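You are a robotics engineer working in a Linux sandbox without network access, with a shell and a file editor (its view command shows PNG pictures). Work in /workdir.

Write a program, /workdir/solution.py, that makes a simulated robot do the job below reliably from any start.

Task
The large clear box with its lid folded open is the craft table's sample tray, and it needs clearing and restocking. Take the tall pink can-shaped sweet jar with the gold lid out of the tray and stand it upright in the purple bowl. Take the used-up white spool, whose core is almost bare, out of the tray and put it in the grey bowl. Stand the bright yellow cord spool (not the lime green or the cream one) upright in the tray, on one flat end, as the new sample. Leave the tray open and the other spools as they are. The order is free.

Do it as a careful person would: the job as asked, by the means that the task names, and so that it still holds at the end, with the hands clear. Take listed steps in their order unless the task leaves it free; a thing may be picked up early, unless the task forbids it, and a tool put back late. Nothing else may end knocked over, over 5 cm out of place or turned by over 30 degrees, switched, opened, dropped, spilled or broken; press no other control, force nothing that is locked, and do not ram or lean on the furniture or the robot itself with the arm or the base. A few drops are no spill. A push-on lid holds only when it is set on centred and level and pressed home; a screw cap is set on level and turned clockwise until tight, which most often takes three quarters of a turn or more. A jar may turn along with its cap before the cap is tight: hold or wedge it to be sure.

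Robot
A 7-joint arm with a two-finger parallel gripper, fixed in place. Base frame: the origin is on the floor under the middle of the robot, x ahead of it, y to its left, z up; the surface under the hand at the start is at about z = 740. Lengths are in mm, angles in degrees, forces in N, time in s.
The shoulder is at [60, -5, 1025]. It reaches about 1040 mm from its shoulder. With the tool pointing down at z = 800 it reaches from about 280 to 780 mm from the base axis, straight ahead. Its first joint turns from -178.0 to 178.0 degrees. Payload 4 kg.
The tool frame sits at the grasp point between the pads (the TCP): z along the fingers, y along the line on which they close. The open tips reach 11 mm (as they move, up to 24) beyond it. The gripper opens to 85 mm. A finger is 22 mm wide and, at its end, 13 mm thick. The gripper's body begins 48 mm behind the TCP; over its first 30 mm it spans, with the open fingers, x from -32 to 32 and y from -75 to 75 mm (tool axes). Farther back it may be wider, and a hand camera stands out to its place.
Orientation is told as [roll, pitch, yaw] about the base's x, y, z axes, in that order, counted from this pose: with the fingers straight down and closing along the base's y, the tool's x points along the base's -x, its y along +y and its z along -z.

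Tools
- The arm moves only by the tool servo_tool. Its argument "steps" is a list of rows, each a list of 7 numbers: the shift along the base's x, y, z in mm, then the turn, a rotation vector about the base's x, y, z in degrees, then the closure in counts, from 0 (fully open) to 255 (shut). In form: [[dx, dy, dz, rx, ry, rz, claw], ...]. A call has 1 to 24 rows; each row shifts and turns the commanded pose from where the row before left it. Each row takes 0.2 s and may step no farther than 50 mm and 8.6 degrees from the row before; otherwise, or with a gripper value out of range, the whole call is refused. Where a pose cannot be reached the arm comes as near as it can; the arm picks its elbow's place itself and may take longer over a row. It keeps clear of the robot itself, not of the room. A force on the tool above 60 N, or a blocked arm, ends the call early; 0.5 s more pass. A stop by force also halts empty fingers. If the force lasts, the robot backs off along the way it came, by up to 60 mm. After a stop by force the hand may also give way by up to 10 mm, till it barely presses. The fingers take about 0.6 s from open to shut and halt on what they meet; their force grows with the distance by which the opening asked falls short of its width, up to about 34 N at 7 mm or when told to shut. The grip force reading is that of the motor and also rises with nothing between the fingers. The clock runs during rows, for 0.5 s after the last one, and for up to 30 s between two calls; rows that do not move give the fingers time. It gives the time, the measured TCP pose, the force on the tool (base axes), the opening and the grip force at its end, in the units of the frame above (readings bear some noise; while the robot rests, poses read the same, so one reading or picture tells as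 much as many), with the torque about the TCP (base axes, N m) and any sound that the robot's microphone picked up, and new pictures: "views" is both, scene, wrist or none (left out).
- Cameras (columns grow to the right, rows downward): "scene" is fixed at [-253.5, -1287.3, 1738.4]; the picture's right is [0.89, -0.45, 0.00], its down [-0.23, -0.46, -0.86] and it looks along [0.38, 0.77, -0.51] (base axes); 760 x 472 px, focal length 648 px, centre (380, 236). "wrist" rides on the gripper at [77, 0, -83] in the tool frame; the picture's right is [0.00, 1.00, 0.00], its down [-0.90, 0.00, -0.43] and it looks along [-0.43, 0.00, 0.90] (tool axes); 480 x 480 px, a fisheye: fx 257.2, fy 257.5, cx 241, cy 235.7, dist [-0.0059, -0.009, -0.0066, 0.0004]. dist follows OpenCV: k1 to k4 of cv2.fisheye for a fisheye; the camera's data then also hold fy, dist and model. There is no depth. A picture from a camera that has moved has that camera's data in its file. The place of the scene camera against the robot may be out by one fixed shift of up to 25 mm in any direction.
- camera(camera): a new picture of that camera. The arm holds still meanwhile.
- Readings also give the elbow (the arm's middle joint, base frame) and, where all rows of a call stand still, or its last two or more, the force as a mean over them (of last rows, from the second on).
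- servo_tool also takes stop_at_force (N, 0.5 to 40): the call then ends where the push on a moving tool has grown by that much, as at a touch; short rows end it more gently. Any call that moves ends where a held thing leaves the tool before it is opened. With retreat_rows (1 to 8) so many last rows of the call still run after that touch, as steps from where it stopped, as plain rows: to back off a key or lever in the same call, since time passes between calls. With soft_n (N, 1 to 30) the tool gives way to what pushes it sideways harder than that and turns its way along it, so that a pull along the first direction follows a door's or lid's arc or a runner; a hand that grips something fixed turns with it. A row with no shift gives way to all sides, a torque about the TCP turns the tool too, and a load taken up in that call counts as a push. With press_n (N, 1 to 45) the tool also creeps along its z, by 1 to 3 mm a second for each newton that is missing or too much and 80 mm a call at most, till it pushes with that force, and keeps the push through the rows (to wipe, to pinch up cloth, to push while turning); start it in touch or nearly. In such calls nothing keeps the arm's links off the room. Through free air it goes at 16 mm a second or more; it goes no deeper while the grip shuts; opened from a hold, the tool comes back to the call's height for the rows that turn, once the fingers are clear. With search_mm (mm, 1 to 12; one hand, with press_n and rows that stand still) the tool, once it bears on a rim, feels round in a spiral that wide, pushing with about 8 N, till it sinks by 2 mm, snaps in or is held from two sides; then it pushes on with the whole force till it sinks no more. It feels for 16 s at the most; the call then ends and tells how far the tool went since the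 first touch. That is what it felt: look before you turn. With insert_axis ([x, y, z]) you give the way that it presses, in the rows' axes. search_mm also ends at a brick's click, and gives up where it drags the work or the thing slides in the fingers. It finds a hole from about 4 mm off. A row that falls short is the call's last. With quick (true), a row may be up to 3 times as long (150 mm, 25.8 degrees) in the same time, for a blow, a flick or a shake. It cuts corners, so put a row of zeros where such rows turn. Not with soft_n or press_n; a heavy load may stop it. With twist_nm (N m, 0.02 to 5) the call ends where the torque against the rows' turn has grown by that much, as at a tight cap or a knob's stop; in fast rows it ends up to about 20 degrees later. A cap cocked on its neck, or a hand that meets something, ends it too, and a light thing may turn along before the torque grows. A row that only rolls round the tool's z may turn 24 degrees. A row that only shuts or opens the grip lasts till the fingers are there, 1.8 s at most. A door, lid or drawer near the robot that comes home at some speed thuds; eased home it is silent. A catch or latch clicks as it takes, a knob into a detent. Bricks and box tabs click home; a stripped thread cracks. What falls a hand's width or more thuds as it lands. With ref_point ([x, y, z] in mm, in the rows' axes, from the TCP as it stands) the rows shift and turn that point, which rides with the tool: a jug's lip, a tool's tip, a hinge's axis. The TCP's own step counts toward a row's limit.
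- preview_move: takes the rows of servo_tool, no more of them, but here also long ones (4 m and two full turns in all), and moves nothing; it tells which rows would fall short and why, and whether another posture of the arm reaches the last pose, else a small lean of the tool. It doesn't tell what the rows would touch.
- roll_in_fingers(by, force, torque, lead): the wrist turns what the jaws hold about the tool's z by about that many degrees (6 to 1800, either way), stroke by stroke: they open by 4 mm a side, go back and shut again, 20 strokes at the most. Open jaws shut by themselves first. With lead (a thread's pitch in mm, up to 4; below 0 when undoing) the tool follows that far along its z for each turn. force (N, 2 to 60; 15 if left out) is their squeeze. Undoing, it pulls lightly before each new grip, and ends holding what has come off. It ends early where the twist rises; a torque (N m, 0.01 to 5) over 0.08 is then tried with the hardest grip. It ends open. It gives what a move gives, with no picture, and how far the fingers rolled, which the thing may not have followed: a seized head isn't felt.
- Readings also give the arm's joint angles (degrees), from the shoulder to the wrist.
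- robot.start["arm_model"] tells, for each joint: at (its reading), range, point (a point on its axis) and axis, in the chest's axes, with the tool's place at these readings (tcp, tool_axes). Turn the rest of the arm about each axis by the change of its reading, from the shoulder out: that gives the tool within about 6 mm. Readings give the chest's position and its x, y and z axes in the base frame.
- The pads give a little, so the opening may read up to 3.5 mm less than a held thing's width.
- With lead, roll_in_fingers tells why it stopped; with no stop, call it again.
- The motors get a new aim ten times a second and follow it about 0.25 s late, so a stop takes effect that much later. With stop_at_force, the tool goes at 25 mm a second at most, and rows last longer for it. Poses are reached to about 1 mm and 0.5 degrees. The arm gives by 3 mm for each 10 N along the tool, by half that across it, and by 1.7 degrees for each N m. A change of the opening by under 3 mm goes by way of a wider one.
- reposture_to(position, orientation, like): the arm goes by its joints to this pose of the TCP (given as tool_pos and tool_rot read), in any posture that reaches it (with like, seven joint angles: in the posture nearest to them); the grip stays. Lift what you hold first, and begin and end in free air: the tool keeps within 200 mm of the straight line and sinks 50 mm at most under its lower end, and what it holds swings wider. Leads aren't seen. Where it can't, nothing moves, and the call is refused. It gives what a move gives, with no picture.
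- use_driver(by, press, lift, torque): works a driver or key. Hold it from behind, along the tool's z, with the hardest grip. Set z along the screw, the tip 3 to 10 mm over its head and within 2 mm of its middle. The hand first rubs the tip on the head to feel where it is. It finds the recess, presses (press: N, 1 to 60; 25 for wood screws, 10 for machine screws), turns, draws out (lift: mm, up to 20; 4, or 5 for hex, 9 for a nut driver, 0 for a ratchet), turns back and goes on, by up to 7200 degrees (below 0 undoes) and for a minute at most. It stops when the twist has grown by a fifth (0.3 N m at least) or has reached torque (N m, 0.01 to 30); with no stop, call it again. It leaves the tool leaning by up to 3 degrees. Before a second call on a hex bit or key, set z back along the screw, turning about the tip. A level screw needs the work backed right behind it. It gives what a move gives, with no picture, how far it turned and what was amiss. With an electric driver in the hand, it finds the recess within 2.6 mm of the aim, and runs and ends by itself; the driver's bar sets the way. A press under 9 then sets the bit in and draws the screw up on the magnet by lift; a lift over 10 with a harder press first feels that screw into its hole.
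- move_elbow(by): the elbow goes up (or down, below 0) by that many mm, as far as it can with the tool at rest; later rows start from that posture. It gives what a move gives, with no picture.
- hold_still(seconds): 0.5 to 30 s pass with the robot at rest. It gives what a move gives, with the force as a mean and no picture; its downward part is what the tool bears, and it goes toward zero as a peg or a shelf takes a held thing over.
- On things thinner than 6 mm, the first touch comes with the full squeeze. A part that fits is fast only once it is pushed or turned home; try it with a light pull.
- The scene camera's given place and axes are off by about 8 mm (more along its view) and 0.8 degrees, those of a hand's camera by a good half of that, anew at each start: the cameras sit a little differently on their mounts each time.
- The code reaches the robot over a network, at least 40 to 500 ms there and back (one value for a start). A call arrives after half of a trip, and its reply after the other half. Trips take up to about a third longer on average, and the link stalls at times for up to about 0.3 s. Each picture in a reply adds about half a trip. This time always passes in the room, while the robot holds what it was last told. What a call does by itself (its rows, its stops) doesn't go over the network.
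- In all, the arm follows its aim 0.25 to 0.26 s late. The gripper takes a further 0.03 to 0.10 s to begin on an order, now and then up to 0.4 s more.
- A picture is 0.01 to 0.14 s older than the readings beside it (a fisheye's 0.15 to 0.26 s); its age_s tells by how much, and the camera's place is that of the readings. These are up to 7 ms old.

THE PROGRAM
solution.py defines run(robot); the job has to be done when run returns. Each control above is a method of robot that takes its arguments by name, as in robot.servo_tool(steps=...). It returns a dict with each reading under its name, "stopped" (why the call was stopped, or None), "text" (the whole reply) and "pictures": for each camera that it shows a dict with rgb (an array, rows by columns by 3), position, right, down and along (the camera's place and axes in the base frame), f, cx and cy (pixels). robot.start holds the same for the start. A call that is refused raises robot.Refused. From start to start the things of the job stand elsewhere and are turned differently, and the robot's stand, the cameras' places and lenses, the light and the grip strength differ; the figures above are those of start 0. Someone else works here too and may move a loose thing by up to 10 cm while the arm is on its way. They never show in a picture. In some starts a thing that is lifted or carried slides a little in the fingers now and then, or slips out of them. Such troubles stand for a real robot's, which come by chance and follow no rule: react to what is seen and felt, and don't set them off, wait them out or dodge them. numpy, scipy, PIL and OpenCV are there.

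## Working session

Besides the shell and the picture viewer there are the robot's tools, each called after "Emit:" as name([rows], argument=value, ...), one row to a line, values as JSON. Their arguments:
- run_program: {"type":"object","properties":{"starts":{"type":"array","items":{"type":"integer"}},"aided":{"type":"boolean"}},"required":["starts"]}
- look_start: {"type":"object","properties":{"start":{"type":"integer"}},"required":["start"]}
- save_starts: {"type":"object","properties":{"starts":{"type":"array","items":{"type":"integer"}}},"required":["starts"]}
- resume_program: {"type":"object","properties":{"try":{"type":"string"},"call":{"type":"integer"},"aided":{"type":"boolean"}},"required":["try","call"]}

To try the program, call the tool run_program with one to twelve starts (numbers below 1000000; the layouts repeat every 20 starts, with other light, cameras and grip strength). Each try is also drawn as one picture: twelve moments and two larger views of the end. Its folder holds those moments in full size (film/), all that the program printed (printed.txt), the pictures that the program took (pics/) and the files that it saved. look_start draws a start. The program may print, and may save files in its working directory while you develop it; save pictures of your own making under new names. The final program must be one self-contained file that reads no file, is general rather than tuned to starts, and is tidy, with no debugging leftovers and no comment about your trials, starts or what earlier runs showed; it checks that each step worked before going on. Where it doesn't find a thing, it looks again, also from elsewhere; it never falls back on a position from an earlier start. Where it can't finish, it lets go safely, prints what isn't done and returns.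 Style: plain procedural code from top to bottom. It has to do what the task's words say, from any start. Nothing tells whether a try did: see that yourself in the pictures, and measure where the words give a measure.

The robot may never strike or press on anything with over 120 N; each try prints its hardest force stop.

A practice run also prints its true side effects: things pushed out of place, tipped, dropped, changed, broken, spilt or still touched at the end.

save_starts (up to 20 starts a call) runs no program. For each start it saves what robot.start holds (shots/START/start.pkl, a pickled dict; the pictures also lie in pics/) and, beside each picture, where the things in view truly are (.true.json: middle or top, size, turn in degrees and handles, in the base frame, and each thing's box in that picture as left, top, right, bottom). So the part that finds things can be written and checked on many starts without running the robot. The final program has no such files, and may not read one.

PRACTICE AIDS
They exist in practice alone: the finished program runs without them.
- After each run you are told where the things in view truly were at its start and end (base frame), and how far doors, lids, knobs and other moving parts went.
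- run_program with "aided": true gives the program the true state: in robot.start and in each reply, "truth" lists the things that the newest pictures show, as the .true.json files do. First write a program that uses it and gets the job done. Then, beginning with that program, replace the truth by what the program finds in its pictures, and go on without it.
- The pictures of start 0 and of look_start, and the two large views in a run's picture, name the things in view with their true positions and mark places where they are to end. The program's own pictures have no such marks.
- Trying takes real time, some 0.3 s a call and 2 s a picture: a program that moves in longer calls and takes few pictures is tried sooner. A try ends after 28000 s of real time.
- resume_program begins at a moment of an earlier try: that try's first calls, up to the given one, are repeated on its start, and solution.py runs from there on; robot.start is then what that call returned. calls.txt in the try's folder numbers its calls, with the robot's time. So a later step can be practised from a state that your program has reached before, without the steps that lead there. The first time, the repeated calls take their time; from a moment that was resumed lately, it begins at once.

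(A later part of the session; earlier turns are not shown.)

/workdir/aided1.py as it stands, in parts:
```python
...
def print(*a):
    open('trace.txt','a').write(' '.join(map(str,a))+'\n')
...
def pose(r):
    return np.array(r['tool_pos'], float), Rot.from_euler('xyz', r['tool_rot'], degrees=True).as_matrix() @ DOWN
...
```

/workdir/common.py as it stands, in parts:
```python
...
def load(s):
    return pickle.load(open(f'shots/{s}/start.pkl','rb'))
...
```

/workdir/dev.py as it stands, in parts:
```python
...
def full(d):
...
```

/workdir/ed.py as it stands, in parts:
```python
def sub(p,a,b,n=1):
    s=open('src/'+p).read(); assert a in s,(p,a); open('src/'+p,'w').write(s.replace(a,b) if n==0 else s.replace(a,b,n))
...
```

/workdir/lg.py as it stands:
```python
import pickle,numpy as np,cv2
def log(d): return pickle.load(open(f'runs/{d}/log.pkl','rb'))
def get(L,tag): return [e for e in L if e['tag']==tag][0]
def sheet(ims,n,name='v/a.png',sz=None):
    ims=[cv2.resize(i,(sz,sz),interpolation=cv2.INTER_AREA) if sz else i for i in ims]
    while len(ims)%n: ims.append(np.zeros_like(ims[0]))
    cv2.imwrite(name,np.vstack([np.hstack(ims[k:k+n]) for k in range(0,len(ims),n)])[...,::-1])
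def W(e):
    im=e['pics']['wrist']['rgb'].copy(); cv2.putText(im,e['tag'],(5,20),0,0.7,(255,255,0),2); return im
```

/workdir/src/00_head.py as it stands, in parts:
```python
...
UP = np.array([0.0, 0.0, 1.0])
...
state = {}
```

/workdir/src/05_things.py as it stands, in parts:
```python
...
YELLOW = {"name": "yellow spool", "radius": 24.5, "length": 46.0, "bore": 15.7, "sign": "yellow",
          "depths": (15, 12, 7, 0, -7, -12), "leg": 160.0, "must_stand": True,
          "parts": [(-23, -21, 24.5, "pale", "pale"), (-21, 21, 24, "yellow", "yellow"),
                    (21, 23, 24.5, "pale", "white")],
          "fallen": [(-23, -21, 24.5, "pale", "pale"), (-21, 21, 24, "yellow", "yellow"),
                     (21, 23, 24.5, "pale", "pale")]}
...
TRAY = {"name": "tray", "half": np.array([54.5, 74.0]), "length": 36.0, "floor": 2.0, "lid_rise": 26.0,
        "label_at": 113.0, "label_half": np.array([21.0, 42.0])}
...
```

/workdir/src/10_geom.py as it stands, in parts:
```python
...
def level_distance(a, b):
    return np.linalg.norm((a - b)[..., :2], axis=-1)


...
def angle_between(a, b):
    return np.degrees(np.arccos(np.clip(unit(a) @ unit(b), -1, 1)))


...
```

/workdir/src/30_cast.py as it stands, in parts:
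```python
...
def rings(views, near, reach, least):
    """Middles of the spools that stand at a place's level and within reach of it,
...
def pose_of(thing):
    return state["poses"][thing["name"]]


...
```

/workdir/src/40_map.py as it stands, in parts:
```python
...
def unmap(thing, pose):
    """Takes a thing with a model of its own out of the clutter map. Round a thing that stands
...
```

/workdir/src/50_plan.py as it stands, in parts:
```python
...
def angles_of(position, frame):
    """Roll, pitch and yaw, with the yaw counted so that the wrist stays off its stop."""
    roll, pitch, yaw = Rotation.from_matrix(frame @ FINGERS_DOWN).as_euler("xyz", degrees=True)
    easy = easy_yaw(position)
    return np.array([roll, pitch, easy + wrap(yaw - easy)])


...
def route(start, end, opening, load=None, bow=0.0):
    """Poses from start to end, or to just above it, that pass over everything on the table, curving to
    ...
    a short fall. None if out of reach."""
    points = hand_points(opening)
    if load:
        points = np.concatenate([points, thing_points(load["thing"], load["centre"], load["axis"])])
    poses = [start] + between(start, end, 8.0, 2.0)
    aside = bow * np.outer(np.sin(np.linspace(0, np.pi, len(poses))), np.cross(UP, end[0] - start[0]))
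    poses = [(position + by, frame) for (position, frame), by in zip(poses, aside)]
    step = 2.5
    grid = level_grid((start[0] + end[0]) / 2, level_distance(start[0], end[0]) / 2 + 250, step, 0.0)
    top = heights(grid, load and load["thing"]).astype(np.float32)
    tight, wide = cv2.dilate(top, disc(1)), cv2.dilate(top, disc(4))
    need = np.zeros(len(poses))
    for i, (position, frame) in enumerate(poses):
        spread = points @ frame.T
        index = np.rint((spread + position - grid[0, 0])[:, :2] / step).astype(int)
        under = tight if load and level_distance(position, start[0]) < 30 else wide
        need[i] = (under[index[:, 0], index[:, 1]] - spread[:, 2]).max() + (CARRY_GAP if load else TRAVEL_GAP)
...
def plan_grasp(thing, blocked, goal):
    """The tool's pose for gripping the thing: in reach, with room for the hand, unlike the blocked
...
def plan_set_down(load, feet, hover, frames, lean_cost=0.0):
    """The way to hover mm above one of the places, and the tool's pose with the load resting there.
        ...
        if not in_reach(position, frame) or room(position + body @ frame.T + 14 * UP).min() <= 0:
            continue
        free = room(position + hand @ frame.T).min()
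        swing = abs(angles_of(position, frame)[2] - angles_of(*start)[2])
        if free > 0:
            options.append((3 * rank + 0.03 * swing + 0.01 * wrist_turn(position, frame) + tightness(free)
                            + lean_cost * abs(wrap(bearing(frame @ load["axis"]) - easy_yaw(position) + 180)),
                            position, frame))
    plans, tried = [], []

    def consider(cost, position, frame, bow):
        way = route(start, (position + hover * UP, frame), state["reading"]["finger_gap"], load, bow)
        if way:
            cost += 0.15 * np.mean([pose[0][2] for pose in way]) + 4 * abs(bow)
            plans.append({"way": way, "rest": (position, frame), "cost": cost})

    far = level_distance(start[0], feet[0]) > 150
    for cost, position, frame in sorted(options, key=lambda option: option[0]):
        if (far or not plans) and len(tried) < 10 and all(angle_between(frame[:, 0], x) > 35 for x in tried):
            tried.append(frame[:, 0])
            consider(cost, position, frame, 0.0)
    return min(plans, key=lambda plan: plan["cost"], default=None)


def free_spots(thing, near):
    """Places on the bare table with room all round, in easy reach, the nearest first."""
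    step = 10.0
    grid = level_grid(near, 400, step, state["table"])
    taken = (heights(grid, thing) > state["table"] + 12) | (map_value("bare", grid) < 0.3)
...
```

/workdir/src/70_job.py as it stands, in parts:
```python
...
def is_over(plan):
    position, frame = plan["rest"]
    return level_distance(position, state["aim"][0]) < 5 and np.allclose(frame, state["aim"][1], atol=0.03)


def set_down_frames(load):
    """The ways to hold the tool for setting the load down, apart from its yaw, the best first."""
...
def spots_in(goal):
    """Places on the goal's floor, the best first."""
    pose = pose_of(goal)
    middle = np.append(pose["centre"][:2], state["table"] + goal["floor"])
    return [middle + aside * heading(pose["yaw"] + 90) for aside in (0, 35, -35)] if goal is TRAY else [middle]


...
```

```bash
cd /workdir && cat src/00_head.py src/05_things.py src/10_geom.py src/20_calib.py src/25_layers.py
```

```text
"""Clears the sample tray and restocks it.

The hand camera is first calibrated on marks on the table. Each thing is then found by fitting a
model of its shape to the pictures, gripped where the hand has most room, carried low, set down by
touch and looked at again. A thing that was moved or has slipped is found anew and, if it fell
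over, stood up again. Lengths are in mm, angles in degrees.
"""
import itertools

import cv2
import numpy as np
from scipy.ndimage import distance_transform_edt, map_coordinates
from scipy.optimize import least_squares
from scipy.spatial.transform import Rotation

UP = np.array([0.0, 0.0, 1.0])
FINGERS_DOWN = np.diag([-1.0, 1.0, -1.0])
WIDEST = 85.0           # the gripper's full opening
HALO = 6.0              # the band beside a thing that should not show its colour
GOOD_MATCH = 0.5        # the least score at which a thing counts as found
FAIR_MATCH = 0.3        # the same from afar or in the hand's shadow
CARRY_GAP = 26.0        # the room kept under a carried thing
TRAVEL_GAP = 22.0       # the room kept under the empty hand
MAP_HALF, MAP_STEP = 840.0, 6.0

# What is known of the robot and the table; filled in as the job goes on.
state = {}

# Round things as stacks of cylinders about their middle: (from, to, radius, side, ends).
# "side" and "ends" name the colour layers that these faces show; "sign" is the layer searched for.
# "fallen" stands in for "parts" when the thing lies on its side, where the light falls on it otherwise.
# "depths" are the distances below the top at which a standing thing may be gripped, the best first;
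# "leg" is how far it is carried between two checks.
JAR = {"name": "sweet jar", "radius": 35.0, "length": 130.0, "bore": 0.0, "sign": "pink",
       "depths": (36, 29), "leg": 60.0, "must_stand": True,
       "parts": [(-65, 44, 35, "pink", "pink"), (44, 52, 32.5, "pink", "pink"), (52, 65, 30, "brim", "gold")]}
USED = {"name": "used-up spool", "radius": 24.5, "length": 46.0, "bore": 15.7, "sign": "white",
        "depths": (9, 4, -3, -8, -12), "leg": 160.0, "must_stand": False,
        "parts": [(-23, -21, 24.5, "pale", "pale"), (-21, 21, 17.5, "pale", "pale"),
                  (21, 23, 24.5, "pale", "white")],
        "fallen": [(-23, -21, 24.5, "pale", "pale"), (-21, 21, 17.5, "white", "white"),
                   (21, 23, 24.5, "pale", "pale")]}
YELLOW = {"name": "yellow spool", "radius": 24.5, "length": 46.0, "bore": 15.7, "sign": "yellow",
          "depths": (15, 12, 7, 0, -7, -12), "leg": 160.0, "must_stand": True,
          "parts": [(-23, -21, 24.5, "pale", "pale"), (-21, 21, 24, "yellow", "yellow"),
                    (21, 23, 24.5, "pale", "white")],
          "fallen": [(-23, -21, 24.5, "pale", "pale"), (-21, 21, 24, "yellow", "yellow"),
                     (21, 23, 24.5, "pale", "pale")]}
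PURPLE = {"name": "purple bowl", "radius": 69.0, "length": 51.0, "bore": 0.0, "sign": "purple", "floor": 4.0,
          "parts": [(-25.5, 0, 56, "purple", "purple"), (0, 21, 63, "purple", "purple"),
                    (21, 25.5, 69, "purple", "purple")]}
GREY = {"name": "grey bowl", "radius": 69.0, "length": 61.0, "bore": 0.0, "sign": "grey", "floor": 4.0,
        "parts": [(26, 30.5, 69, "grey", "grey")]}
# The tray in its own axes: x points from its middle to the hinge, beyond which the open lid lies.
TRAY = {"name": "tray", "half": np.array([54.5, 74.0]), "length": 36.0, "floor": 2.0, "lid_rise": 26.0,
        "label_at": 113.0, "label_half": np.array([21.0, 42.0])}
JOBS = ((JAR, PURPLE), (USED, GREY), (YELLOW, TRAY))


# ---------------------------------------------------------------- geometry

def unit(v):
    v = np.asarray(v, float)
    return v / (np.linalg.norm(v, axis=-1, keepdims=True) + 1e-12)


def level_distance(a, b):
    return np.linalg.norm((a - b)[..., :2], axis=-1)


def heading(degrees):
    a = np.radians(degrees)
    return np.array([np.cos(a), np.sin(a), 0.0])


def bearing(v):
    return np.degrees(np.arctan2(v[1], v[0]))


def wrap(degrees):
    return (degrees + 180.0) % 360.0 - 180.0


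def angle_between(a, b):
    return np.degrees(np.arccos(np.clip(unit(a) @ unit(b), -1, 1)))


def turn(axis, degrees):
    return Rotation.from_rotvec(unit(axis) * degrees, degrees=True).as_matrix()


def hand_frame(yaw, tilt=0.0):
    """Tool axes as columns. A positive tilt points the fingers toward the camera's side."""
    return turn(UP, yaw) @ turn([0, 1, 0], tilt) @ FINGERS_DOWN


def across(axis):
    """Two unit vectors square to each axis given."""
    helper = np.where(np.abs(axis[..., 2:]) < 0.7, UP, [1.0, 0.0, 0.0])
    u = unit(np.cross(helper, axis))
    return u, np.cross(axis, u)


def ramp(x, zero, one):
    return np.clip((x - zero) / (one - zero), 0, 1)


# ---------------------------------------------------------------- hand camera

def camera_pose(view, mount):
    """Place and axes (as columns) of the camera, corrected by the mount's six small errors."""
    axes = np.column_stack([view["right"], view["down"], view["along"]])
    fix = Rotation.from_rotvec(mount[3:6], degrees=True).as_matrix()
    return np.asarray(view["position"]) + axes @ mount[:3], axes @ fix


def lens_angle(view, theta):
    k, t = view["dist"], theta * theta
    return theta * (1 + t * (k[0] + t * (k[1] + t * (k[2] + t * k[3]))))


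def project(view, points):
    """Pixel columns and rows of base-frame points."""
    place, axes = camera_pose(view, state["mount"])
    p = (np.asarray(points, np.float32) - place.astype(np.float32)) @ axes.astype(np.float32)
    r = np.hypot(p[..., 0], p[..., 1]) + 1e-6
    scale = lens_angle(view, np.minimum(np.arctan2(r, p[..., 2]), 1.4)) / r
    return view["cx"] + view["f"] * scale * p[..., 0], view["cy"] + view["fy"] * scale * p[..., 1]


def pixel_rays(view, cols, rows):
    """Directions of pixels in the camera's own axes."""
    x, y = (cols - view["cx"]) / view["f"], (rows - view["cy"]) / view["fy"]
    seen = np.hypot(x, y) + 1e-9
    theta = seen.copy()
    for _ in range(8):
        theta += seen - lens_angle(view, theta)
    return np.stack([np.sin(theta) * x / seen, np.sin(theta) * y / seen, np.cos(theta)], -1)


def rays_to_level(view, rays, z, mount):
    place, axes = camera_pose(view, mount)
    d = rays @ axes.T
    return place + d * ((z - place[2]) / np.minimum(d[..., 2], -1e-3))[..., None]


def sample(image, cols, rows):
    shape = cols.shape
    cols, rows = (np.asarray(a, np.float32).reshape(-1, shape[-1]) for a in (cols, rows))
    return cv2.remap(image, cols, rows, cv2.INTER_LINEAR).reshape(shape + image.shape[2:])


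def level_grid(middle, half, step, z):
    """Points of a level square; the first index runs along x, the second along y."""
    ticks = np.arange(-half, half + step / 2, step)
    x, y = np.meshgrid(middle[0] + ticks, middle[1] + ticks, indexing="ij")
    return np.stack([x, y, np.full_like(x, z)], -1)


def from_above(view, layer, grid):
    return sample(view[layer], *project(view, grid))


def mosaic(views, layer, grid):
    """A layer seen from above, as the mean of the pictures, and where any of them shows it."""
    seen = [from_above(view, "seen", grid) for view in views]
    total = sum(from_above(view, layer, grid) * s for view, s in zip(views, seen))
    return total / (sum(seen) + 0.05), np.minimum(sum(seen), 1)
def hand_mask(view):
    """True where the picture shows the gripper or lies outside the lens."""
    rgb = cv2.GaussianBlur(view["rgb"], (0, 0), 1.0).astype(np.float32)
    rows, cols = np.indices(rgb.shape[:2])
    dark = (rgb.max(-1) < 85) & (rgb.max(-1) - rgb.min(-1) < 30) & (rows > view["cy"] + 10)
    dark |= np.hypot(cols - view["cx"], rows - view["cy"]) > 1.04 * view["f"]
    dark = cv2.morphologyEx(dark.astype(np.uint8), cv2.MORPH_OPEN, np.ones((5, 5), np.uint8))
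    _, labels = cv2.connectedComponents(dark)
    hand = np.isin(labels, labels[-1][labels[-1] > 0]).astype(np.uint8)
    hand = cv2.morphologyEx(hand, cv2.MORPH_CLOSE, disc(7))
    return cv2.dilate(hand, disc(3)) > 0


def disc(radius):
    return cv2.getStructuringElement(cv2.MORPH_ELLIPSE, (2 * radius + 1, 2 * radius + 1))


def table_matches(views, middle, reach):
    """Pairs of camera rays that show the same mark on the table in two pictures."""
    step, half = 1.25, 14
    grid = level_grid(middle, 450, step, state["table"])
    flat, usable = [], []
    for view in views:
        grey = from_above(view, "rgb", grid).astype(np.float32).mean(-1)
        flat.append(cv2.GaussianBlur(grey, (0, 0), 1.0))
        steep = unit(view["position"] - grid)[..., 2] > 0.62
        usable.append(cv2.erode((steep & (from_above(view, "seen", grid) > 0.99)).astype(np.uint8),
                                disc(half + 4)))
    pairs, edge = [], half + reach + 1
    for i, j in itertools.combinations(range(len(views)), 2):
        both = np.zeros_like(usable[i])
        both[edge:-edge, edge:-edge] = (usable[i] & usable[j])[edge:-edge, edge:-edge]
        corners = cv2.goodFeaturesToTrack(flat[i], 220, 0.002, 14, mask=both, blockSize=9)
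        here, there = [], []
        for c, r in ([] if corners is None else corners[:, 0].astype(int)):
            patch = flat[i][r - half:r + half + 1, c - half:c + half + 1]
            window = flat[j][r - edge:r + edge + 1, c - edge:c + edge + 1]
            fit = cv2.matchTemplate(window, patch, cv2.TM_CCOEFF_NORMED)
            a, b = np.unravel_index(fit.argmax(), fit.shape)
            if fit[a, b] < 0.85 or min(a, b) == 0 or max(a, b) == len(fit) - 1:
                continue
            shift = [a + peak_offset(*fit[a - 1:a + 2, b]), b + peak_offset(*fit[a, b - 1:b + 2])]
            here.append(grid[r, c])
            there.append(grid[r, c] + np.append(np.array(shift) - reach - 1, 0) * step)
        if len(here) >= 5:
            pairs.append([(view, pixel_rays(view, *project(view, np.array(points))))
                          for view, points in ((views[i], here), (views[j], there))])
    return pairs


def peak_offset(before, at, after):
    return 0.5 * (before - after) / min(before - 2 * at + after, -1e-6)


def calibrate(views, middle):
    """Finds the camera's true seat on the hand and the table's height from marks on the table.
    Returns how many marks agree."""
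    table_guess, agree = state["table"], 0
    for reach, scales in ((22, (4.0, 1.5)), (5, (0.6, 0.4))):
        pairs = table_matches(views, middle, reach)
        if not pairs:
            return 0

        def misses(x):
            return np.concatenate([(rays_to_level(*a, x[6], x) - rays_to_level(*b, x[6], x))[:, :2]
                                   for a, b in pairs])

        def residuals(x):
            return np.concatenate([misses(x).ravel(), x[:3] / 15, x[3:6] / 1.5, [(x[6] - table_guess) / 15]])

        x = np.append(state["mount"], state["table"])
        for scale in scales:
            x = least_squares(residuals, x, loss="cauchy", f_scale=scale, diff_step=None).x
        state["mount"], state["table"] = x[:6], x[6]
        agree = int((np.linalg.norm(misses(x), axis=1) < 1.0).sum())
    return agree
def band(x, a, b, c, d):
    return np.minimum(ramp(x, a, b), ramp(x, d, c))


def read_view(picture):
    """Adds to a picture the colour layers (0 to 1) that the search works on."""
    view = dict(picture)
    rgb = cv2.GaussianBlur(view["rgb"].astype(np.float32) / 255, (0, 0), 0.7)
    hue, sat, value = cv2.split(cv2.cvtColor(rgb, cv2.COLOR_RGB2HSV))
    red = rgb[..., 0]
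    coolness = rgb[..., 2] / (red + 1e-3)
    brightest = cv2.GaussianBlur(cv2.dilate(rgb.min(-1), disc(22)), (0, 0), 5)
    lit = ramp(value, 0.15, 0.27)
    view["seen"] = (~hand_mask(view)).astype(np.float32)
    view["blue"] = band(hue, 190, 200, 225, 235) * ramp(sat, 0.4, 0.55) * lit
    view["pink"] = band(hue, 0, 6, 19, 25) * band(sat, 0.27, 0.38, 0.58, 0.68) * ramp(value, 0.35, 0.5)
    yellow = band(hue, 41, 46, 58, 63) * ramp(sat, 0.42, 0.55) * ramp(value, 0.25, 0.4)
    view["yellow"] = cv2.dilate(yellow, disc(4)) * band(hue, 34, 40, 64, 72) * ramp(sat, 0.12, 0.25)
    view["purple"] = band(hue, 243, 258, 290, 305) * ramp(sat, 0.2, 0.3) * lit
    view["pale"] = ramp(sat, 0.48, 0.28) * lit * (1 - view["pink"])
    view["grey"] = ramp(sat, 0.4, 0.2) * lit * ramp(value, 0.97, 0.87) * ramp(coolness, 0.78, 0.88)
    view["white"] = ramp(sat, 0.42, 0.2) * ramp(red / (brightest + 1e-3), 0.62, 0.88) * ramp(red, 0.45, 0.6)
    view["paper"] = view["white"] * ramp(coolness, 0.84, 0.9)
    view["bore"] = 1 - view["white"]
    view["brim"] = (1 - view["pink"]) * (1 - view["blue"] * ramp(sat, 0.55, 0.68)) * (1 - view["purple"])
    gold = band(hue, 26, 36, 62, 80) * band(sat, 0.06, 0.14, 0.55, 0.65) * lit
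    glare = ramp(rgb.min(-1), 0.8, 0.9) * ramp(red, 0.95, 0.99)
    view["gold"] = np.maximum(np.maximum(gold, glare), 0.75 * view["brim"])
    view["cover"] = cv2.dilate(np.maximum(view["pink"], gold * ramp(sat, 0.2, 0.3)), disc(2))
    view["line"] = ramp(cv2.morphologyEx(red, cv2.MORPH_TOPHAT, disc(5)), 0.04, 0.4)
    return view
```

```bash
cd /workdir && cat src/30_cast.py src/35_tray.py src/40_map.py; cat t9.py; cat build.sh; cat sm.py; cat tt.sh
```

```text
# ---------------------------------------------------------------- finding round things

def upper_end(axes):
    """A spool's two ends are alike, so its axis is taken to point to the higher one."""
    return np.where(axes[..., 2:] < 0, -axes, axes)


def cast(thing, place, rays, centres, axes):
    """What each ray meets, for many poses of the thing at once: 0 for nothing, 1 for the halo
    just beside the thing, 2 for its bore, then two numbers for each part (its side, its ends)."""
    if thing["bore"]:
        axes = upper_end(axes)
    offset, axes = (place - centres).astype(np.float32), axes.astype(np.float32)
    height = (offset * axes).sum(-1, keepdims=True)
    climb = axes @ rays.T
    climb[np.abs(climb) < 1e-4] = 1e-4
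    flat = np.maximum(1 - climb * climb, 1e-6)
    nearest = (height * climb - offset @ rays.T) / flat
    miss = (offset * offset).sum(-1, keepdims=True) - height * height - flat * nearest * nearest

    def meet(low, high, radius):
        chord = np.sqrt(np.maximum(np.float32(radius * radius) - miss, 0) / flat)
        a, b = (np.float32(low) - height) / climb, (np.float32(high) - height) / climb
        by_side, by_end = nearest - chord, np.minimum(a, b)
        enter = np.maximum(by_side, by_end)
        return enter < np.minimum(nearest + chord, np.maximum(a, b)), enter, by_end > by_side

    end = thing["length"] / 2 + HALO
    label = meet(-end, end, thing["radius"] + HALO)[0].astype(np.uint8)
    depth = np.full(climb.shape, np.inf, np.float32)
    for i, part in enumerate(thing["parts"]):
        hit, enter, on_end = meet(*part[:3])
        hit &= enter < depth
        np.copyto(depth, enter, where=hit)
        np.copyto(label, np.uint8(3 + 2 * i) + on_end, where=hit)
    if thing["bore"]:
        label[miss + flat * (depth - nearest) ** 2 < thing["bore"] ** 2] = 2
    return label


def as_lit(thing, axis):
    return dict(thing, parts=thing["fallen"]) if "fallen" in thing and abs(axis[2]) < 0.5 else thing


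def face_layers(thing):
    return ["bore"] + [name for part in thing["parts"] for name in part[3:]]


def evidence(thing, view, centre, slack, count):
    """About count rays around a place, and how well each one's colour suits each face of the thing."""
    place, axes = camera_pose(view, state["mount"])
    sight = centre - place
    size = np.hypot(thing["radius"], thing["length"] / 2) + HALO + slack
    cone = np.arcsin(min(size / np.linalg.norm(sight), 0.9))
    k = np.arange(count) + 0.5
    off, around = cone * np.sqrt(k / count), k * 2.399963
    u, v = across(unit(sight))
    rays = (np.cos(off)[:, None] * unit(sight)
            + np.sin(off)[:, None] * (np.cos(around)[:, None] * u + np.sin(around)[:, None] * v))
    cols, rows = project(view, place + 300 * rays)
    seen = sample(view["seen"], cols, rows)
    if "floor" in thing:
        behind = rays_to_level(view, rays @ axes, state["table"], state["mount"])
        seen *= (1 - sample(view["cover"], cols, rows)) * map_value("on_table", behind)
    colour = {name: sample(view[name], cols, rows) for name in {thing["sign"], *face_layers(thing)}}
    table = [0 * seen, 0.3 * (1 - 2 * colour[thing["sign"]])] + [2 * colour[n] - 1 for n in face_layers(thing)]
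    return place, rays.astype(np.float32), np.array(table) * seen, seen


def overlap(thing, proofs, centres, axes):
    """The share of rays that speak for each pose, less the share that speak against it."""
    total = np.zeros(len(centres))
    for place, rays, table, _ in proofs:
        columns, batch = np.arange(len(rays)), max(1, 40000 // len(rays))
        for i in range(0, len(centres), batch):
            label = cast(thing, place, rays, centres[i:i + batch], axes[i:i + batch])
            total[i:i + batch] += table[label, columns].mean(1)
    return total


def match(thing, views, centre, axis):
    """How well a pose suits the pictures, from -1 to 1; the worst kind of face counts most."""
    thing = as_lit(thing, axis)
    names = np.array(["", "halo"] + face_layers(thing))
    agree, area = np.zeros(len(names)), np.zeros(len(names))
    whole = 1e-6
    for view in views:
        place, rays, table, seen = evidence(thing, view, centre, 0, 3000)
        label = cast(thing, place, rays, centre[None], axis[None])[0]
        agree += np.bincount(label, table[label, np.arange(len(rays))], len(names))
        area += np.bincount(label, seen, len(names))
        whole += (label > 1).sum()
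    if area[2:].sum() < 0.2 * whole:
        return -1.0
    agree[1] /= 0.3
    means = [agree[names == n].sum() / area[names == n].sum()
             for n in sorted(set(names[1:])) if area[names == n].sum() > 0.06 * area[2:].sum()]
    return 0.5 * (min(means) + np.mean(means))


def fit(thing, views, centre, axis, shifts, tilts=(), rays=2500, rounds=14, crowd=48):
    """The pose that suits the pictures best, searched along the given shifts (mm)
    and tilts (rotation vectors, degrees) by drawing poses about the best so far."""
    thing, shifts, tilts = as_lit(thing, axis), np.reshape(shifts, (-1, 3)), np.reshape(tilts, (-1, 3))
    slack = 1.5 * np.linalg.norm(shifts, axis=1).max()
    proofs = [evidence(thing, view, centre, slack, rays) for view in views]
    size = len(shifts) + len(tilts)
    mean, spread = np.zeros(size), np.eye(size)
    draw = np.random.default_rng(0)

    def poses(x):
        lean = Rotation.from_rotvec(x[:, len(shifts):] @ tilts, degrees=True)
        return centre + x[:, :len(shifts)] @ shifts, lean.apply(np.array(axis, float))

    for _ in range(rounds):
        x = draw.multivariate_normal(mean, spread, crowd)
        best = x[np.argsort(-overlap(thing, proofs, *poses(x)))[:crowd // 5]]
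        spread = 0.3 * spread + 0.7 * (best - mean).T @ (best - mean) / len(best)
        mean = best.mean(0)
    centres, axes = poses(mean[None])
    return centres[0], axes[0]


def blobs(thing, views, near, reach, z, count):
    """Places within reach of near where the pictures show a patch of the thing's colour and size."""
    step = 3.0
    grid = level_grid(near, reach + 2 * thing["radius"], step, z)
    size = thing["radius"] / step
    total, weight = 0.0, 0.3
    for view in views:
        seen = from_above(view, "seen", grid)
        colour = from_above(view, thing["sign"], grid) * seen
        inner, outer, there = (cv2.GaussianBlur(a, (0, 0), s * size)
                               for a, s in ((colour, 0.65), (colour, 1.5), (seen, 0.65)))
        total, weight = total + inner - outer * (2 if thing is USED else 1), weight + there
    score = (total / weight * (level_distance(grid, near) <= reach) * map_value("on_table", grid)).astype(np.float32)
    peaks = (score > 0.02) & (score == cv2.dilate(score, disc(int(0.8 * size))))
    return grid[peaks][np.argsort(-score[peaks])[:count]]


def rings(views, near, reach, least):
    """Middles of the spools that stand at a place's level and within reach of it,
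    by the white rings of their upper ends, the clearest first."""
    step, half = 1.5, UP * USED["length"] / 2
    grid = level_grid(near, reach + USED["radius"], step, (near + half)[2])
    out = np.linalg.norm(level_grid([0, 0], 27, step, 0.0), axis=-1)
    ring, bore = np.abs(out - (USED["radius"] + USED["bore"]) / 2) < 3.5, np.abs(out - 12) < 2.5
    score = cv2.filter2D(mosaic(views, "white", grid)[0], -1, (ring / ring.sum() - bore / bore.sum()).astype(np.float32))
    peaks = (score > least) & (score == cv2.dilate(score, disc(13))) & (level_distance(grid, near) <= reach)
    return grid[peaks][np.argsort(-score[peaks])] - half


def scored(thing, views, centre, axis):
    return {"centre": centre, "axis": axis, "match": match(thing, views, centre, axis)}


def best_of(poses):
    return max(poses, key=lambda pose: pose["match"], default=None)


def lean_of(pose):
    return np.degrees(np.arccos(min(pose["axis"][2], 1)))


def lowest(thing, pose):
    return thing_points(thing, pose["centre"], pose["axis"])[:, 2].min()


def find_standing(thing, views, seeds):
    """The best pose of the thing standing upright at or near one of the seeds."""
    level = np.eye(3)[:2]
    rough = best_of(scored(thing, views, *fit(thing, views, seed, UP, level * 0.45 * thing["radius"],
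                                              rays=1200, rounds=8)) for seed in seeds)
    shifts = level if "floor" in thing else np.eye(3)
    return scored(thing, views, *fit(thing, views, rough["centre"], UP, shifts * 2.5, rays=6000, rounds=9))


def find_lying(thing, views, seeds):
    """The best pose of the thing lying flat on the table at or near one of the seeds."""
    level, z = np.eye(3)[:2], state["table"] + thing["radius"]
    rough = [scored(thing, views, *fit(thing, views, np.append(seed[:2], z), heading(way), level * 0.4 * thing["radius"],
                                       UP * 20, rays=700, rounds=7, crowd=30))
             for seed in seeds for way in range(0, 180 if thing["bore"] else 360, 60)]
    rough = best_of(rough)
    return best_of(scored(thing, views, *fit(thing, views, rough["centre"], end * rough["axis"], level * 6, UP * 5,
                                             rays=4000, rounds=12)) for end in (1, -1))


def refine_leaning(thing, views, pose):
    centre, axis = fit(thing, views, pose["centre"], pose["axis"], np.eye(3) * 3.2,
                       np.array(across(pose["axis"])) * 8, rays=3500, rounds=14, crowd=60)
    return scored(thing, views, centre, upper_end(axis) if thing["bore"] else axis)


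def find_leaning(thing, views, seeds):
    """The best poses of the thing leaning at or near one of the seeds."""
    axes = [turn(heading(way), lean) @ UP for lean in (35, 75) for way in range(0, 360, 45)]
    rough = [scored(thing, views, *fit(thing, views, seed, axis, np.eye(3) * 0.35 * thing["radius"],
                                       np.array(across(axis)) * 15, rays=700, rounds=7, crowd=35))
             for seed in seeds for axis in axes]
    rough = sorted((pose for pose in rough if may_rest(thing, pose, 25)), key=lambda pose: -pose["match"])
    return [refine_leaning(thing, views, pose) for pose in rough[:3]]


def may_rest(thing, pose, slack):
    """Whether a pose keeps out of the table. The used spool's must also touch it."""
    rise = lowest(thing, pose) - state["table"]
    return -slack < rise and (rise < slack or thing is not USED)


def distinct(thing, seeds):
    """The seeds without repeats. White things are many, so the used spool is not looked for
    where the map shows something else, nor on the tray's label."""
    seeds = [seed for i, seed in enumerate(seeds) if all(np.linalg.norm(seed - s) > 12 for s in seeds[:i])]
    if thing is USED:
        tray = state["poses"].get("tray")
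        seeds = [seed for seed in seeds if map_value("clutter", seed[None])[0] < state["table"] + 20 and not (
            tray and box_distance(tray_axes(seed, tray) - [TRAY["label_at"], 0], TRAY["label_half"]) < 20)]
    return seeds


def find_thing(thing, views, near, reach):
    """The thing's best pose within reach of a place, or None. It is tried standing, then lying,
    then leaning, until one of these suits the pictures well."""
    table, count = state["table"], 3 + int(reach / 150)
    foot = np.append(near[:2], table + thing["length"] / 2 + 2)
    levels = sorted({foot[2], table + thing["radius"], near[2], foot[2] + thing["length"] * (thing is YELLOW)})
    patches = distinct(thing, [seed for z in levels for seed in blobs(thing, views, near, reach, z, count)])
    seeds = distinct(thing, rings(views, foot, reach, 0.3))[:count] if thing is USED else patches
    resting = [find_standing(thing, views, seeds)] if seeds else []
    if patches and all(pose["match"] < 0.75 for pose in resting):
        resting.append(find_lying(thing, views, patches))
    leaning = [refine_leaning(thing, views, pose) for pose in resting]
    if all(pose["match"] < 0.7 for pose in resting + leaning):
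        leaning += find_leaning(thing, views, patches[:4])
    resting += [find_standing(thing, views, [pose["centre"]]) for pose in leaning if lean_of(pose) < 8]
    poses = resting + [dict(pose, match=pose["match"] - 0.05) for pose in leaning if lean_of(pose) > 8]
    return best_of(pose for pose in poses if may_rest(thing, pose, 12))


def find_bowl(bowl, views, near, reach):
    near = np.append(near[:2], state["table"] + bowl["length"] / 2)
    return find_standing(bowl, views, [near, *blobs(bowl, views, near, reach, near[2], 5)])


def find(thing, views, near, reach, least=GOOD_MATCH):
    """Looks for one of the job's things within reach of a place. If the pictures show it,
    its pose is kept in the state and returned."""
    if thing is TRAY:
        pose = find_tray(views, near, reach)
    else:
        pose = (find_bowl if "floor" in thing else find_thing)(thing, views, near, reach)
    if not pose or pose["match"] < least:
        return None
    state["poses"][thing["name"]] = pose
    return pose


def pose_of(thing):
    return state["poses"][thing["name"]]


def hide(view, thing, pose):
    """A copy of the view in which the thing's own pixels count as unseen."""
    place, axes = camera_pose(view, state["mount"])
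    rows, cols = np.indices(view["seen"].shape)
    rays = (pixel_rays(view, cols.ravel(), rows.ravel()) @ axes.T).astype(np.float32)
    label = cast(thing, place, rays, pose["centre"][None], pose["axis"][None])[0]
    covered = ((label > 1) & (rays @ (pose["centre"] - place) > 0)).reshape(rows.shape).astype(np.uint8)
    return dict(view, seen=view["seen"] * (cv2.dilate(covered, disc(4)) == 0))
# ---------------------------------------------------------------- finding the tray

def tray_axes(points, tray):
    """Level coordinates of points in the tray's own axes."""
    return ((points - tray["centre"]) @ turn(UP, tray["yaw"]))[..., :2]


def box_distance(xy, half):
    """Distance from the outline of a rectangle about the origin; below zero inside."""
    d = np.abs(xy) - half
    return np.linalg.norm(np.maximum(d, 0), axis=-1) + np.minimum(d.max(-1), 0)


def fit_rim(views, centre, yaw):
    """The tray's pose close to the given one, from the bright line of its rim.
    The second worst side counts most in the match, so three sides have to show."""
    half = 110
    line, seen = mosaic(views, "line", level_grid(centre, half, 1.0, state["table"] + TRAY["length"]))
    line = cv2.GaussianBlur(line, (0, 0), 1.2)
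    along = np.linspace(-0.9, 0.9, 40)
    outline = np.concatenate([np.column_stack([*side, 0 * along]) for s in (-1, 1)
                              for side in ((along, s + 0 * along), (s + 0 * along, along))]) * [*TRAY["half"], 0]
    shifts = level_grid([0, 0], 7, 0.5, 0.0).reshape(-1, 1, 3)
    best = {"total": -np.inf}
    for turned in yaw + np.arange(-5, 5.1, 0.5):
        points = outline @ turn(UP, turned).T + shifts + half
        shine, shown = (sample(image, points[..., 1], points[..., 0]) for image in (line, seen))
        i = shine.sum(1).argmax()
        if shine[i].sum() > best["total"]:
            sides = shine[i].reshape(4, -1).sum(1) / np.maximum(shown[i].reshape(4, -1).sum(1), 12)
            best = {"total": shine[i].sum(), "yaw": wrap(turned), "match": 2 * (np.sort(sides)[1] + sides.mean()),
                    "centre": np.append((centre + shifts[i, 0])[:2], state["table"] + TRAY["length"] / 2)}
    return best


def find_tray(views, near, reach):
    """The tray's middle and turn, from the bright outline of its rim. The label on its lid tells
    the hinge's side; where the label is hidden, the turn at which the tray was last seen does."""
    step, span, was = 2.0, 170.0, state["poses"].get("tray")
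    grid = level_grid(near, reach + span, step, state["table"] + TRAY["length"])
    line, white = (mosaic(views, layer, grid)[0] for layer in ("line", "white"))
    line = cv2.GaussianBlur(line, (0, 0), 1.2)
    patch = level_grid([0, 0], span, step, 0.0)
    best = (-np.inf, None, None)
    for yaw in range(0, 360, 4):
        xy = tray_axes(patch, {"centre": np.zeros(3), "yaw": yaw})
        rim = np.abs(box_distance(xy, TRAY["half"]))
        label = box_distance(xy - [TRAY["label_at"], 0], TRAY["label_half"])
        rim, label = (cv2.matchTemplate(image, (on / on.sum() - off / off.sum()).astype(np.float32), cv2.TM_CCORR)
                      for image, on, off in ((line, rim < 1.5, np.abs(rim - 9) < 3),
                                             (white, label < -3, np.abs(label - 14) < 7)))
        score = rim * (np.maximum(label, 0) + (0.7 + 0.2 * heading(yaw) @ heading(was["yaw"]) if was else 0.1))
        i, j = np.unravel_index(score.argmax(), score.shape)
        if score[i, j] > best[0]:
            best = (score[i, j], grid[i + len(patch) // 2, j + len(patch) // 2], yaw)
    return fit_rim(views, *best[1:])
# ---------------------------------------------------------------- what stands on the table

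def map_value(name, points):
    index = (points[..., :2] - state["middle"][:2] + MAP_HALF) / MAP_STEP
    return map_coordinates(state[name], np.moveaxis(index, -1, 0), order=1, mode="nearest")


def map_clutter(views):
    """Maps how high things may stand: space is free where some picture shows the table top
    or a sheet of paper behind it."""
    grid = level_grid(state["middle"], MAP_HALF, MAP_STEP, state["table"])
    floors, bare = [], np.zeros(grid.shape[:2], bool)
    for view in views:
        seen = from_above(view, "seen", grid) > 0.99
        paper = (from_above(view, "paper", grid) > 0.5).astype(np.uint8)
        paper = cv2.morphologyEx(cv2.morphologyEx(paper, cv2.MORPH_CLOSE, disc(2)), cv2.MORPH_OPEN, disc(5)) > 0
        blue = cv2.morphologyEx((from_above(view, "blue", grid) > 0.5).astype(np.uint8), cv2.MORPH_OPEN, disc(1)) > 0
        floors.append(((blue | paper) & seen).astype(np.float32))
        bare |= blue & seen
    outlines = cv2.findContours(bare.astype(np.uint8), cv2.RETR_EXTERNAL, cv2.CHAIN_APPROX_SIMPLE)[0]
    solid = np.zeros(bare.shape, np.uint8)
    if outlines:
        cv2.fillConvexPoly(solid, cv2.convexHull(max(outlines, key=cv2.contourArea)), 1)
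    state["on_table"] = cv2.erode(solid, disc(1)).astype(float)
    solid = cv2.erode(solid, disc(4))
    clutter = np.full(bare.shape, state["table"])
    for rise in range(0, 140, 10):
        solid = cv2.dilate(solid, disc(rise // 10 % 2))
        for view, floor in zip(views, floors):
            place = camera_pose(view, state["mount"])[0]
            stretch = (place[2] - state["table"]) / (place[2] - state["table"] - rise)
            index = (place + (grid - place) * stretch - grid[0, 0]) / MAP_STEP
            solid &= sample(floor, index[..., 1], index[..., 0]) < 0.9
        clutter[solid > 0] = state["table"] + rise + 10
    specks = clutter < state["table"] + 35
    clutter[specks] = cv2.morphologyEx(clutter, cv2.MORPH_OPEN, disc(1))[specks]
    state.update(clutter=clutter, bare=bare.astype(float))


def unmap(thing, pose):
    """Takes a thing with a model of its own out of the clutter map. Round a thing that stands
    on a pile, the map is cut to the level of its foot; its neighbours are added one by one."""
    grid = level_grid(state["middle"], MAP_HALF, MAP_STEP, 0.0)
    foot, away = pose["centre"][2] - thing["length"] / 2, level_distance(grid, pose["centre"])
    if foot > state["table"] + 20:
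        state["clutter"][away < 110] = np.minimum(state["clutter"][away < 110], foot)
        return
    if thing is TRAY:
        inside = box_distance(tray_axes(grid, pose) - [TRAY["half"][0], 0], TRAY["half"] * [2, 1]) < 40
    else:
        inside = away < thing["radius"] + 55
    state["clutter"][inside], state["bare"][inside] = state["table"], 1.0


def cylinder_top(thing, pose, grid):
    """The height of a round thing over each point of a grid, taken generously."""
    axis, radius = pose["axis"], thing["radius"]
    top = np.full(grid.shape[:2], -np.inf)
    lean = np.hypot(axis[0], axis[1])
    end = thing["length"] / 2 - 0.5 * radius * lean
    for along in np.linspace(-end, end, 2 if lean < 0.05 else 12):
        centre = pose["centre"] + along * axis
        inside = level_distance(grid, centre) < radius
        top[inside] = np.maximum(top[inside], centre[2] + radius * lean)
    return top


def heights(grid, without=None):
    """The height of whatever stands at each point of a grid."""
    table, poses = state["table"], state["poses"]
    top = map_value("clutter", grid)
    for centre in state["neighbours"]:
        top = np.maximum(top, cylinder_top(YELLOW, {"centre": centre, "axis": UP}, grid))
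    for thing, goal in JOBS:
        if thing is not without and thing["name"] in poses:
            top = np.maximum(top, cylinder_top(thing, poses[thing["name"]], grid))
        if goal["name"] not in poses:
            continue
        if goal is TRAY:
            xy, half = tray_axes(grid, poses["tray"]), TRAY["half"]
            wall = np.where(np.abs(box_distance(xy, half)) < 2, TRAY["length"], 0)
            lid = np.where(box_distance(xy - [2 * half[0] + 2, 0], half) < 2,
                           TRAY["length"] + TRAY["lid_rise"] * (0.25 + 0.75 * ramp(xy[..., 0], half[0], 3 * half[0])), 0)
            top = np.maximum(top, table + np.maximum(wall, lid))
        else:
            out = level_distance(grid, poses[goal["name"]]["centre"]) / goal["radius"]
            top = np.maximum(top, table + goal["length"] * ramp(out, 0.72, 0.95) * (out < 1.02))
    return top


def room_near(centre, without):
    """Returns a function that tells how far points near a place are from anything solid."""
    step, half = 2.5, 190.0
    grid = level_grid(centre, half, step, 0.0)
    levels = state["table"] + np.arange(0, 190, step)
    distance = distance_transform_edt(levels > heights(grid, without)[..., None] + step / 2) * step
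    distance = np.where(distance > 0, distance - step / 4, (levels - heights(grid, without)[..., None]).clip(-8, 0))
    corner = grid[0, 0] + UP * state["table"]
    return lambda points: map_coordinates(distance, np.moveaxis((points - corner) / step, -1, 0),
                                          order=1, mode="nearest")
from t1 import *
import time
for d,tag in (('013_start3',41),('013_start9',41),('015_start13',49),('013_start10',34)):
    T=open(f'runs/{d}/trace.txt').read().splitlines()
    i=[k for k,l in enumerate(T) if 'plan_grasp yellow' in l][0];tag=int([l for l in T[:i] if l[0]=='#'][-1].split('P')[0][1:])
    V=full(d)(tag);c=pose_of(YELLOW)['centre']
    unmap(YELLOW,pose_of(YELLOW));state['neighbours']=[x for x in rings(V,c,130,.6) if level_distance(x,c)>40]
    g=plan_grasp(YELLOW,[],TRAY);print(d,g['pose'][0],angles_of(*g['pose']))
    state['aim']=g['pose'];state['reading']=dict(state['reading'],finger_gap=49)
    p,f=g['pose'];load=dict(thing=YELLOW,centre=f.T@(c-p),axis=f.T@g['axis'])
    t=time.time();pl=plan_set_down(load,spots_in(TRAY),60,set_down_frames(load));print(time.time()-t)
    for bow in (0,-.08,-.16,-.24,.08):
      w=route(state['aim'],(pl['rest'][0]+60*UP,pl['rest'][1]),49,load,bow)
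      if w: print(bow,round(angles_of(*w[-1])[2]),[round((q+fr@load['centre'])[2]-state['table']-23) for q,fr in w[::2]])
#!/bin/bash
# build.sh [final | extra files...]
cd /workdir
python3 - "$@" <<'P'
import sys,glob
parts=[open(f).read().strip('\n') for f in sorted(glob.glob('src/*.py'))]
s=parts[0]+'\n\n'+'\n\n\n'.join(parts[1:])+'\n'
if sys.argv[1:]!=['final']:
    s+=open('debug_tail.py').read()+''.join(open(f).read() for f in sys.argv[1:])
open('solution.py','w').write(s)
compile(s,'solution.py','exec')
P
import sys,glob,re,os
for d in sorted(glob.glob(f'runs/{sys.argv[1]}*'),key=lambda d:int(d.split('start')[1])):
    T=open(d+'/trace.txt').read().splitlines()
    calls=[l for l in T if l.startswith('#')]
    ev=[];n='#0'
    for l in T:
        if l.startswith('#'):
            n=l.split()[0]
            if 'the held' in l: ev.append(n+' SLIP')
            elif 'STOP' in l and 'the force on the too' not in l: ev.append(n+l[l.index('STOP')-1:][:40])
        elif (re.search(r'-> (None|False|inf)',l) or 'has_moved' in l or 'hangs_loose' in l) and not re.match(r'\s+(is_in|check_load|restore)',l): ev.append(n+' '+' '.join(l.split()[:2]))
        elif 'REFUSED' in l or 'Error' in l or 'free_spots' in l: ev.append(n+' '+l.strip()[:80])
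    print(os.path.basename(d),len(calls),open(d+'/printed.txt').read().strip()[-60:] if os.path.exists(d+'/printed.txt') else '','|','; '.join(ev)[:500])
#!/bin/bash
# tt.sh run-folder : trace
cat runs/$1/trace.txt | cut -c1-${2:-230}
```

```bash
cd /workdir && python3 - <<'P'
from ed import *
sub('50_plan.py','''    plans, tried = [], []

    def consider(cost, position, frame, bow):
        way = route(start, (position + hover * UP, frame), state["reading"]["finger_gap"], load, bow)
        if way:
            cost += 0.15 * np.mean([pose[0][2] for pose in way]) + 4 * abs(bow)
            plans.append({"way": way, "rest": (position, frame), "cost": cost})

    far = level_distance(start[0], feet[0]) > 150
    for cost, position, frame in sorted(options, key=lambda option: option[0]):
        if (far or not plans) and len(tried) < 10 and all(angle_between(frame[:, 0], x) > 35 for x in tried):
            tried.append(frame[:, 0])
            consider(cost, position, frame, 0.0)
    return min(plans, key=lambda plan: plan["cost"], default=None)
''','''    far = level_distance(start[0], feet[0]) > 150
    plans, tried = [], []
    for cost, position, frame in sorted(options, key=lambda option: option[0]):
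        if (far or not plans) and len(tried) < 10 and all(angle_between(frame[:, 0], x) > 35 for x in tried):
            tried.append(frame[:, 0])
            for bow in (0.0, -0.15, 0.15) if far and len(plans) < 7 else (0.0,):
                way = route(start, (position + hover * UP, frame), state["reading"]["finger_gap"], load, bow)
                if way:
                    height = np.mean([pose[0][2] for pose in way])
                    plans.append({"way": way, "rest": (position, frame), "cost": cost + 0.15 * height + 4 * abs(bow)})
    return min(plans, key=lambda plan: plan["cost"], default=None)
''')
sub('50_plan.py','''level_distance(start[0], end[0]) / 2 + 250, step, 0.0)''','''level_distance(start[0], end[0]) / 2 + 250, step, 0.0)''')
P
cat ed.py; cat t1.py; cat dev.py | head -80
cat > t9.py <<'P'
from t1 import *
import time
for d,tag in (('013_start3',41),('013_start9',41),('015_start13',49),('013_start10',34)):
    T=open(f'runs/{d}/trace.txt').read().splitlines()
    i=[k for k,l in enumerate(T) if 'plan_grasp yellow' in l][0];tag=int([l for l in T[:i] if l[0]=='#'][-1].split('P')[0][1:])
    V=full(d)(tag);c=pose_of(YELLOW)['centre']
    unmap(YELLOW,pose_of(YELLOW));state['neighbours']=[x for x in rings(V,c,130,.6) if level_distance(x,c)>40]
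    g=plan_grasp(YELLOW,[],TRAY);print(d,g['pose'][0],angles_of(*g['pose']))
    state['aim']=g['pose'];state['reading']=dict(state['reading'],finger_gap=49)
    p,f=g['pose'];load=dict(thing=YELLOW,centre=f.T@(c-p),axis=f.T@g['axis'])
    for leg in range(8):
        t=time.time();pl=plan_set_down(load,spots_in(TRAY),60,set_down_frames(load));dt=time.time()-t
        w=pl['way']
        if is_over(pl): break
        start=state['aim'][0]
        gone=np.array([level_distance(position,start) for position,_ in w])
        lift=[pose for pose,far in zip(w,gone) if far<0.01]
        if lift and lift[-1][0][2]>start[2]+12: w=lift
        elif gone[-1]>175: w=w[:np.searchsorted(gone,160)]
        print('  %.2f'%dt,np.round(w[-1][0]),round(angles_of(*w[-1])[2]),[round((q+fr@load['centre'])[2]-state['table']-23) for q,fr in w])
        state['aim']=w[-1]
P
python3 t9.py
```

```text
def sub(p,a,b,n=1):
    s=open('src/'+p).read(); assert a in s,(p,a); open('src/'+p,'w').write(s.replace(a,b) if n==0 else s.replace(a,b,n))
def fn(p,name,new):
    """replace top-level function"""
    import re
    s=open('src/'+p).read(); a=s.index(f'def {name}(')
    m=re.search(r'\n\n\n(?=def |# ---)',s[a:]); b=a+m.start() if m else len(s.rstrip('\n'))
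    open('src/'+p,'w').write(s[:a]+new.strip('\n')+s[b:])
from dev import *
np.set_printoptions(precision=2,suppress=True)
def parts(thing,views,centre,axis):
    names = np.array(["", "halo"] + face_layers(thing)); agree, area = np.zeros(len(names)), np.zeros(len(names))
    for view in views:
        place, rays, table, seen = evidence(thing, view, centre, 0, 3000)
        label = cast(thing, place, rays, centre[None], axis[None])[0]
        agree += np.bincount(label, table[label, np.arange(len(rays))], len(names)); area += np.bincount(label, seen, len(names))
    agree[1]/=.3
    return {str(n):(round(float(agree[names == n].sum() / (area[names == n].sum()+1e-6)),2),round(float(area[names==n].sum()/area[2:].sum()),2)) for n in sorted(set(names[1:]))}
if __name__=='__main__':
  for tags in ([56,57],[60,61],[63,64,65,66]):
    V=at('006_start0',tags); c=np.array([400,-107,765.])
    s=blobs(YELLOW,V,c,170,765,4);print(s)
    p=find_standing(YELLOW,V,[c],True);print(p,parts(YELLOW,V,p['centre'],UP))
  V=at('006_start0',[32,33]);print(parts(YELLOW,V,np.array([882,165,809.]),UP))
  V=at('006_start0',[57,56,33]);o=[]
  for v in V:
    c,r=project(v,np.array([[400,-107,765.] if v is not V[2] else [882,165,809]]));c,r=int(c[0]),int(r[0])
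    for im in (v['rgb'],(np.dstack([v['yellow'],v['white'],0*v['white']])*255).astype(np.uint8)): o.append(cv2.resize(im[r-45:r+45,c-45:c+45],(300,300),interpolation=0))
  sheet(o,6)
import glob,pickle,numpy as np,cv2
from lg import *
for f in sorted(glob.glob('/workdir/src/*.py')): exec(compile(open(f).read(),f,'exec'),globals())
def tr(e,name):
    t=e['r']['truth']
    if isinstance(t,dict): t=t['things']
    return [x for x in t if x['name']==name]
RUNS=['003_start0']+[f'004_start{i}' for i in range(1,11)]
def usecal(d):
    state['mount'],state['table']=pickle.load(open(f'/workdir/v/cal_{d}.pkl','rb'))
def plane(v,c,u,w,half,res=0.25,tick=10):
    t=np.arange(-half,half,res);a,b=np.meshgrid(t,t)
    im=from_above(v,'rgb',np.array(c,float)+a[...,None]*u+b[...,None]*w).copy()
    for k in np.arange(-(half//tick)*tick,half,tick):
        i=int((k+half)/res); col=(255,0,0) if k==0 else (0,255,0)
        im[i,::6]=col; im[::6,i]=col
    return im
class R0: start=pickle.load(open('/workdir/shots/0/start.pkl','rb'))
begin(R0)
def show(d,tags,n=4,sz=None):
    L=log(d);sheet([W(get(L,str(t))) for t in tags],n,sz=sz)
def at(d,tags,survey=True):
    L=log(d);begin(R0)
    e=get(L,str(tags[-1]));state['mount'],state['table']=e['mount'],e['table']
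    map_clutter([read_view(x['pics']['wrist']) for x in L[:5]])
    state['clutter'][:]=np.minimum(state['clutter'],state['table'])
    state['reading']=e['r'];state['aim']=measured()
    return [read_view(get(L,str(t))['pics']['wrist']) for t in tags]
def full(d):
    L=log(d);begin(R0)
    e=L[6];state['mount'],state['table']=e['mount'],e['table']
    V=[read_view(x['pics']['wrist']) for x in L[:5]];map_clutter(V);state['raw']=state['clutter'].copy()
    import re
    N={'tray':TRAY,'purple':PURPLE,'grey':GREY,'sweet':JAR,'used-up':USED,'yellow':YELLOW}
    def setp(l):
        m=re.match(r'\s+find (\S+) -> \{\[(.*?)\] (UP|\[.*?\]) (\S+)\}',l)
        if m: state['poses'][N[m[1]]['name']]=dict(centre=np.array(eval(m[2]),float),axis=UP if m[3]=='UP' else unit(eval(m[3])),match=float(m[4]))
        m=re.match(r'\s+find tray -> \{(\S+) (\S+) \[(.*?)\]',l)
        if m: state['poses']['tray']=dict(centre=np.array(eval(m[3]),float),yaw=float(m[1]),match=float(m[2]))
    T=open(f'/workdir/runs/{d}/trace.txt').read().splitlines()
    k=[i for i,l in enumerate(T) if l.startswith('#6')][0]
    for l in T[:k]: setp(l)
    for t in (TRAY,PURPLE,GREY,JAR,USED): unmap(t,pose_of(t))
    def upto(tag):
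        on=False
        for l in T:
            if l.startswith('#') and on: break
            if l.startswith(f'#{tag}P'): on=True
            setp(l)
        state['reading']=get(L,str(tag))['r'];state['aim']=measured()
        return [read_view(get(L,str(t))['pics']['wrist']) for t in (tag-1,tag) if any(x['tag']==str(t) for x in L)]
    return upto
def hmap(c,half=150,without=None):
    g=level_grid(c,half,.75,0.);h=heights(g,without)-state['table']
    im=cv2.applyColorMap((h.clip(0,140)*255/140).astype(np.uint8),cv2.COLORMAP_TURBO)[::-1,::-1,::-1].copy()
    cv2.circle(im,(len(im)//2,len(im)//2),33,(255,255,255),1);return im
013_start3 [879. 163. 820.] [  0.  30. 180.]
  2.45 [879. 163. 846.] 180 [58, 71, 71]
  2.49 [739. 137. 827.] 165 [71, 71, 71, 71, 66, 52]
  2.72 [589. 165. 822.] 148 [26, 26, 26, 26, 34, 47]
  1.73 [458. 114. 863.] 134 [61, 74, 88, 88, 88, 88]
  0.76 [320.  59. 837.] 114 [86, 83, 79, 75, 71, 64, 62]
013_start9 [881. 164. 817.] [  0.  30. 180.]
  2.51 [881. 164. 843.] 180 [56, 69, 69]
  2.64 [730. 197. 825.] 165 [69, 69, 69, 69, 64, 51]
  2.97 [578. 205. 800.] 149 [26, 26, 26, 26, 26, 26]
  1.63 [434. 174. 848.] 134 [26, 34, 47, 61, 66, 74]
  1.47 [320.  59. 836.] 114 [80, 80, 78, 75, 72, 69, 62]
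015_start13 [881. 115. 819.] [  0.  24. 180.]
  5.73 [881. 115. 845.] 180 [59, 72, 72]
  5.67 [745. 146. 836.] 216 [72, 72, 72, 72, 72, 63]
  4.54 [601. 157. 799.] 252 [33, 26, 26, 26, 26, 26]
  3.42 [453. 132. 840.] 288 [26, 26, 26, 39, 53, 66]
  2.75 [341.  30. 843.] 330 [80, 83, 81, 78, 75, 72, 70]
  0.62 [320.  10. 835.] 340 [58, 62]
013_start10 [881. 213. 819.] [  0.  30. 180.]
  2.22 [881. 213. 845.] 180 [58, 71, 71]
  2.39 [730. 246. 832.] 167 [71, 71, 71, 71, 71, 57]
  2.04 [596. 201. 822.] 158 [27, 26, 26, 26, 34, 47]
  1.56 [462. 156. 862.] 148 [61, 74, 88, 88, 88, 88]
  0.73 [320. 108. 836.] 138 [86, 84, 80, 75, 71, 64, 62]
```

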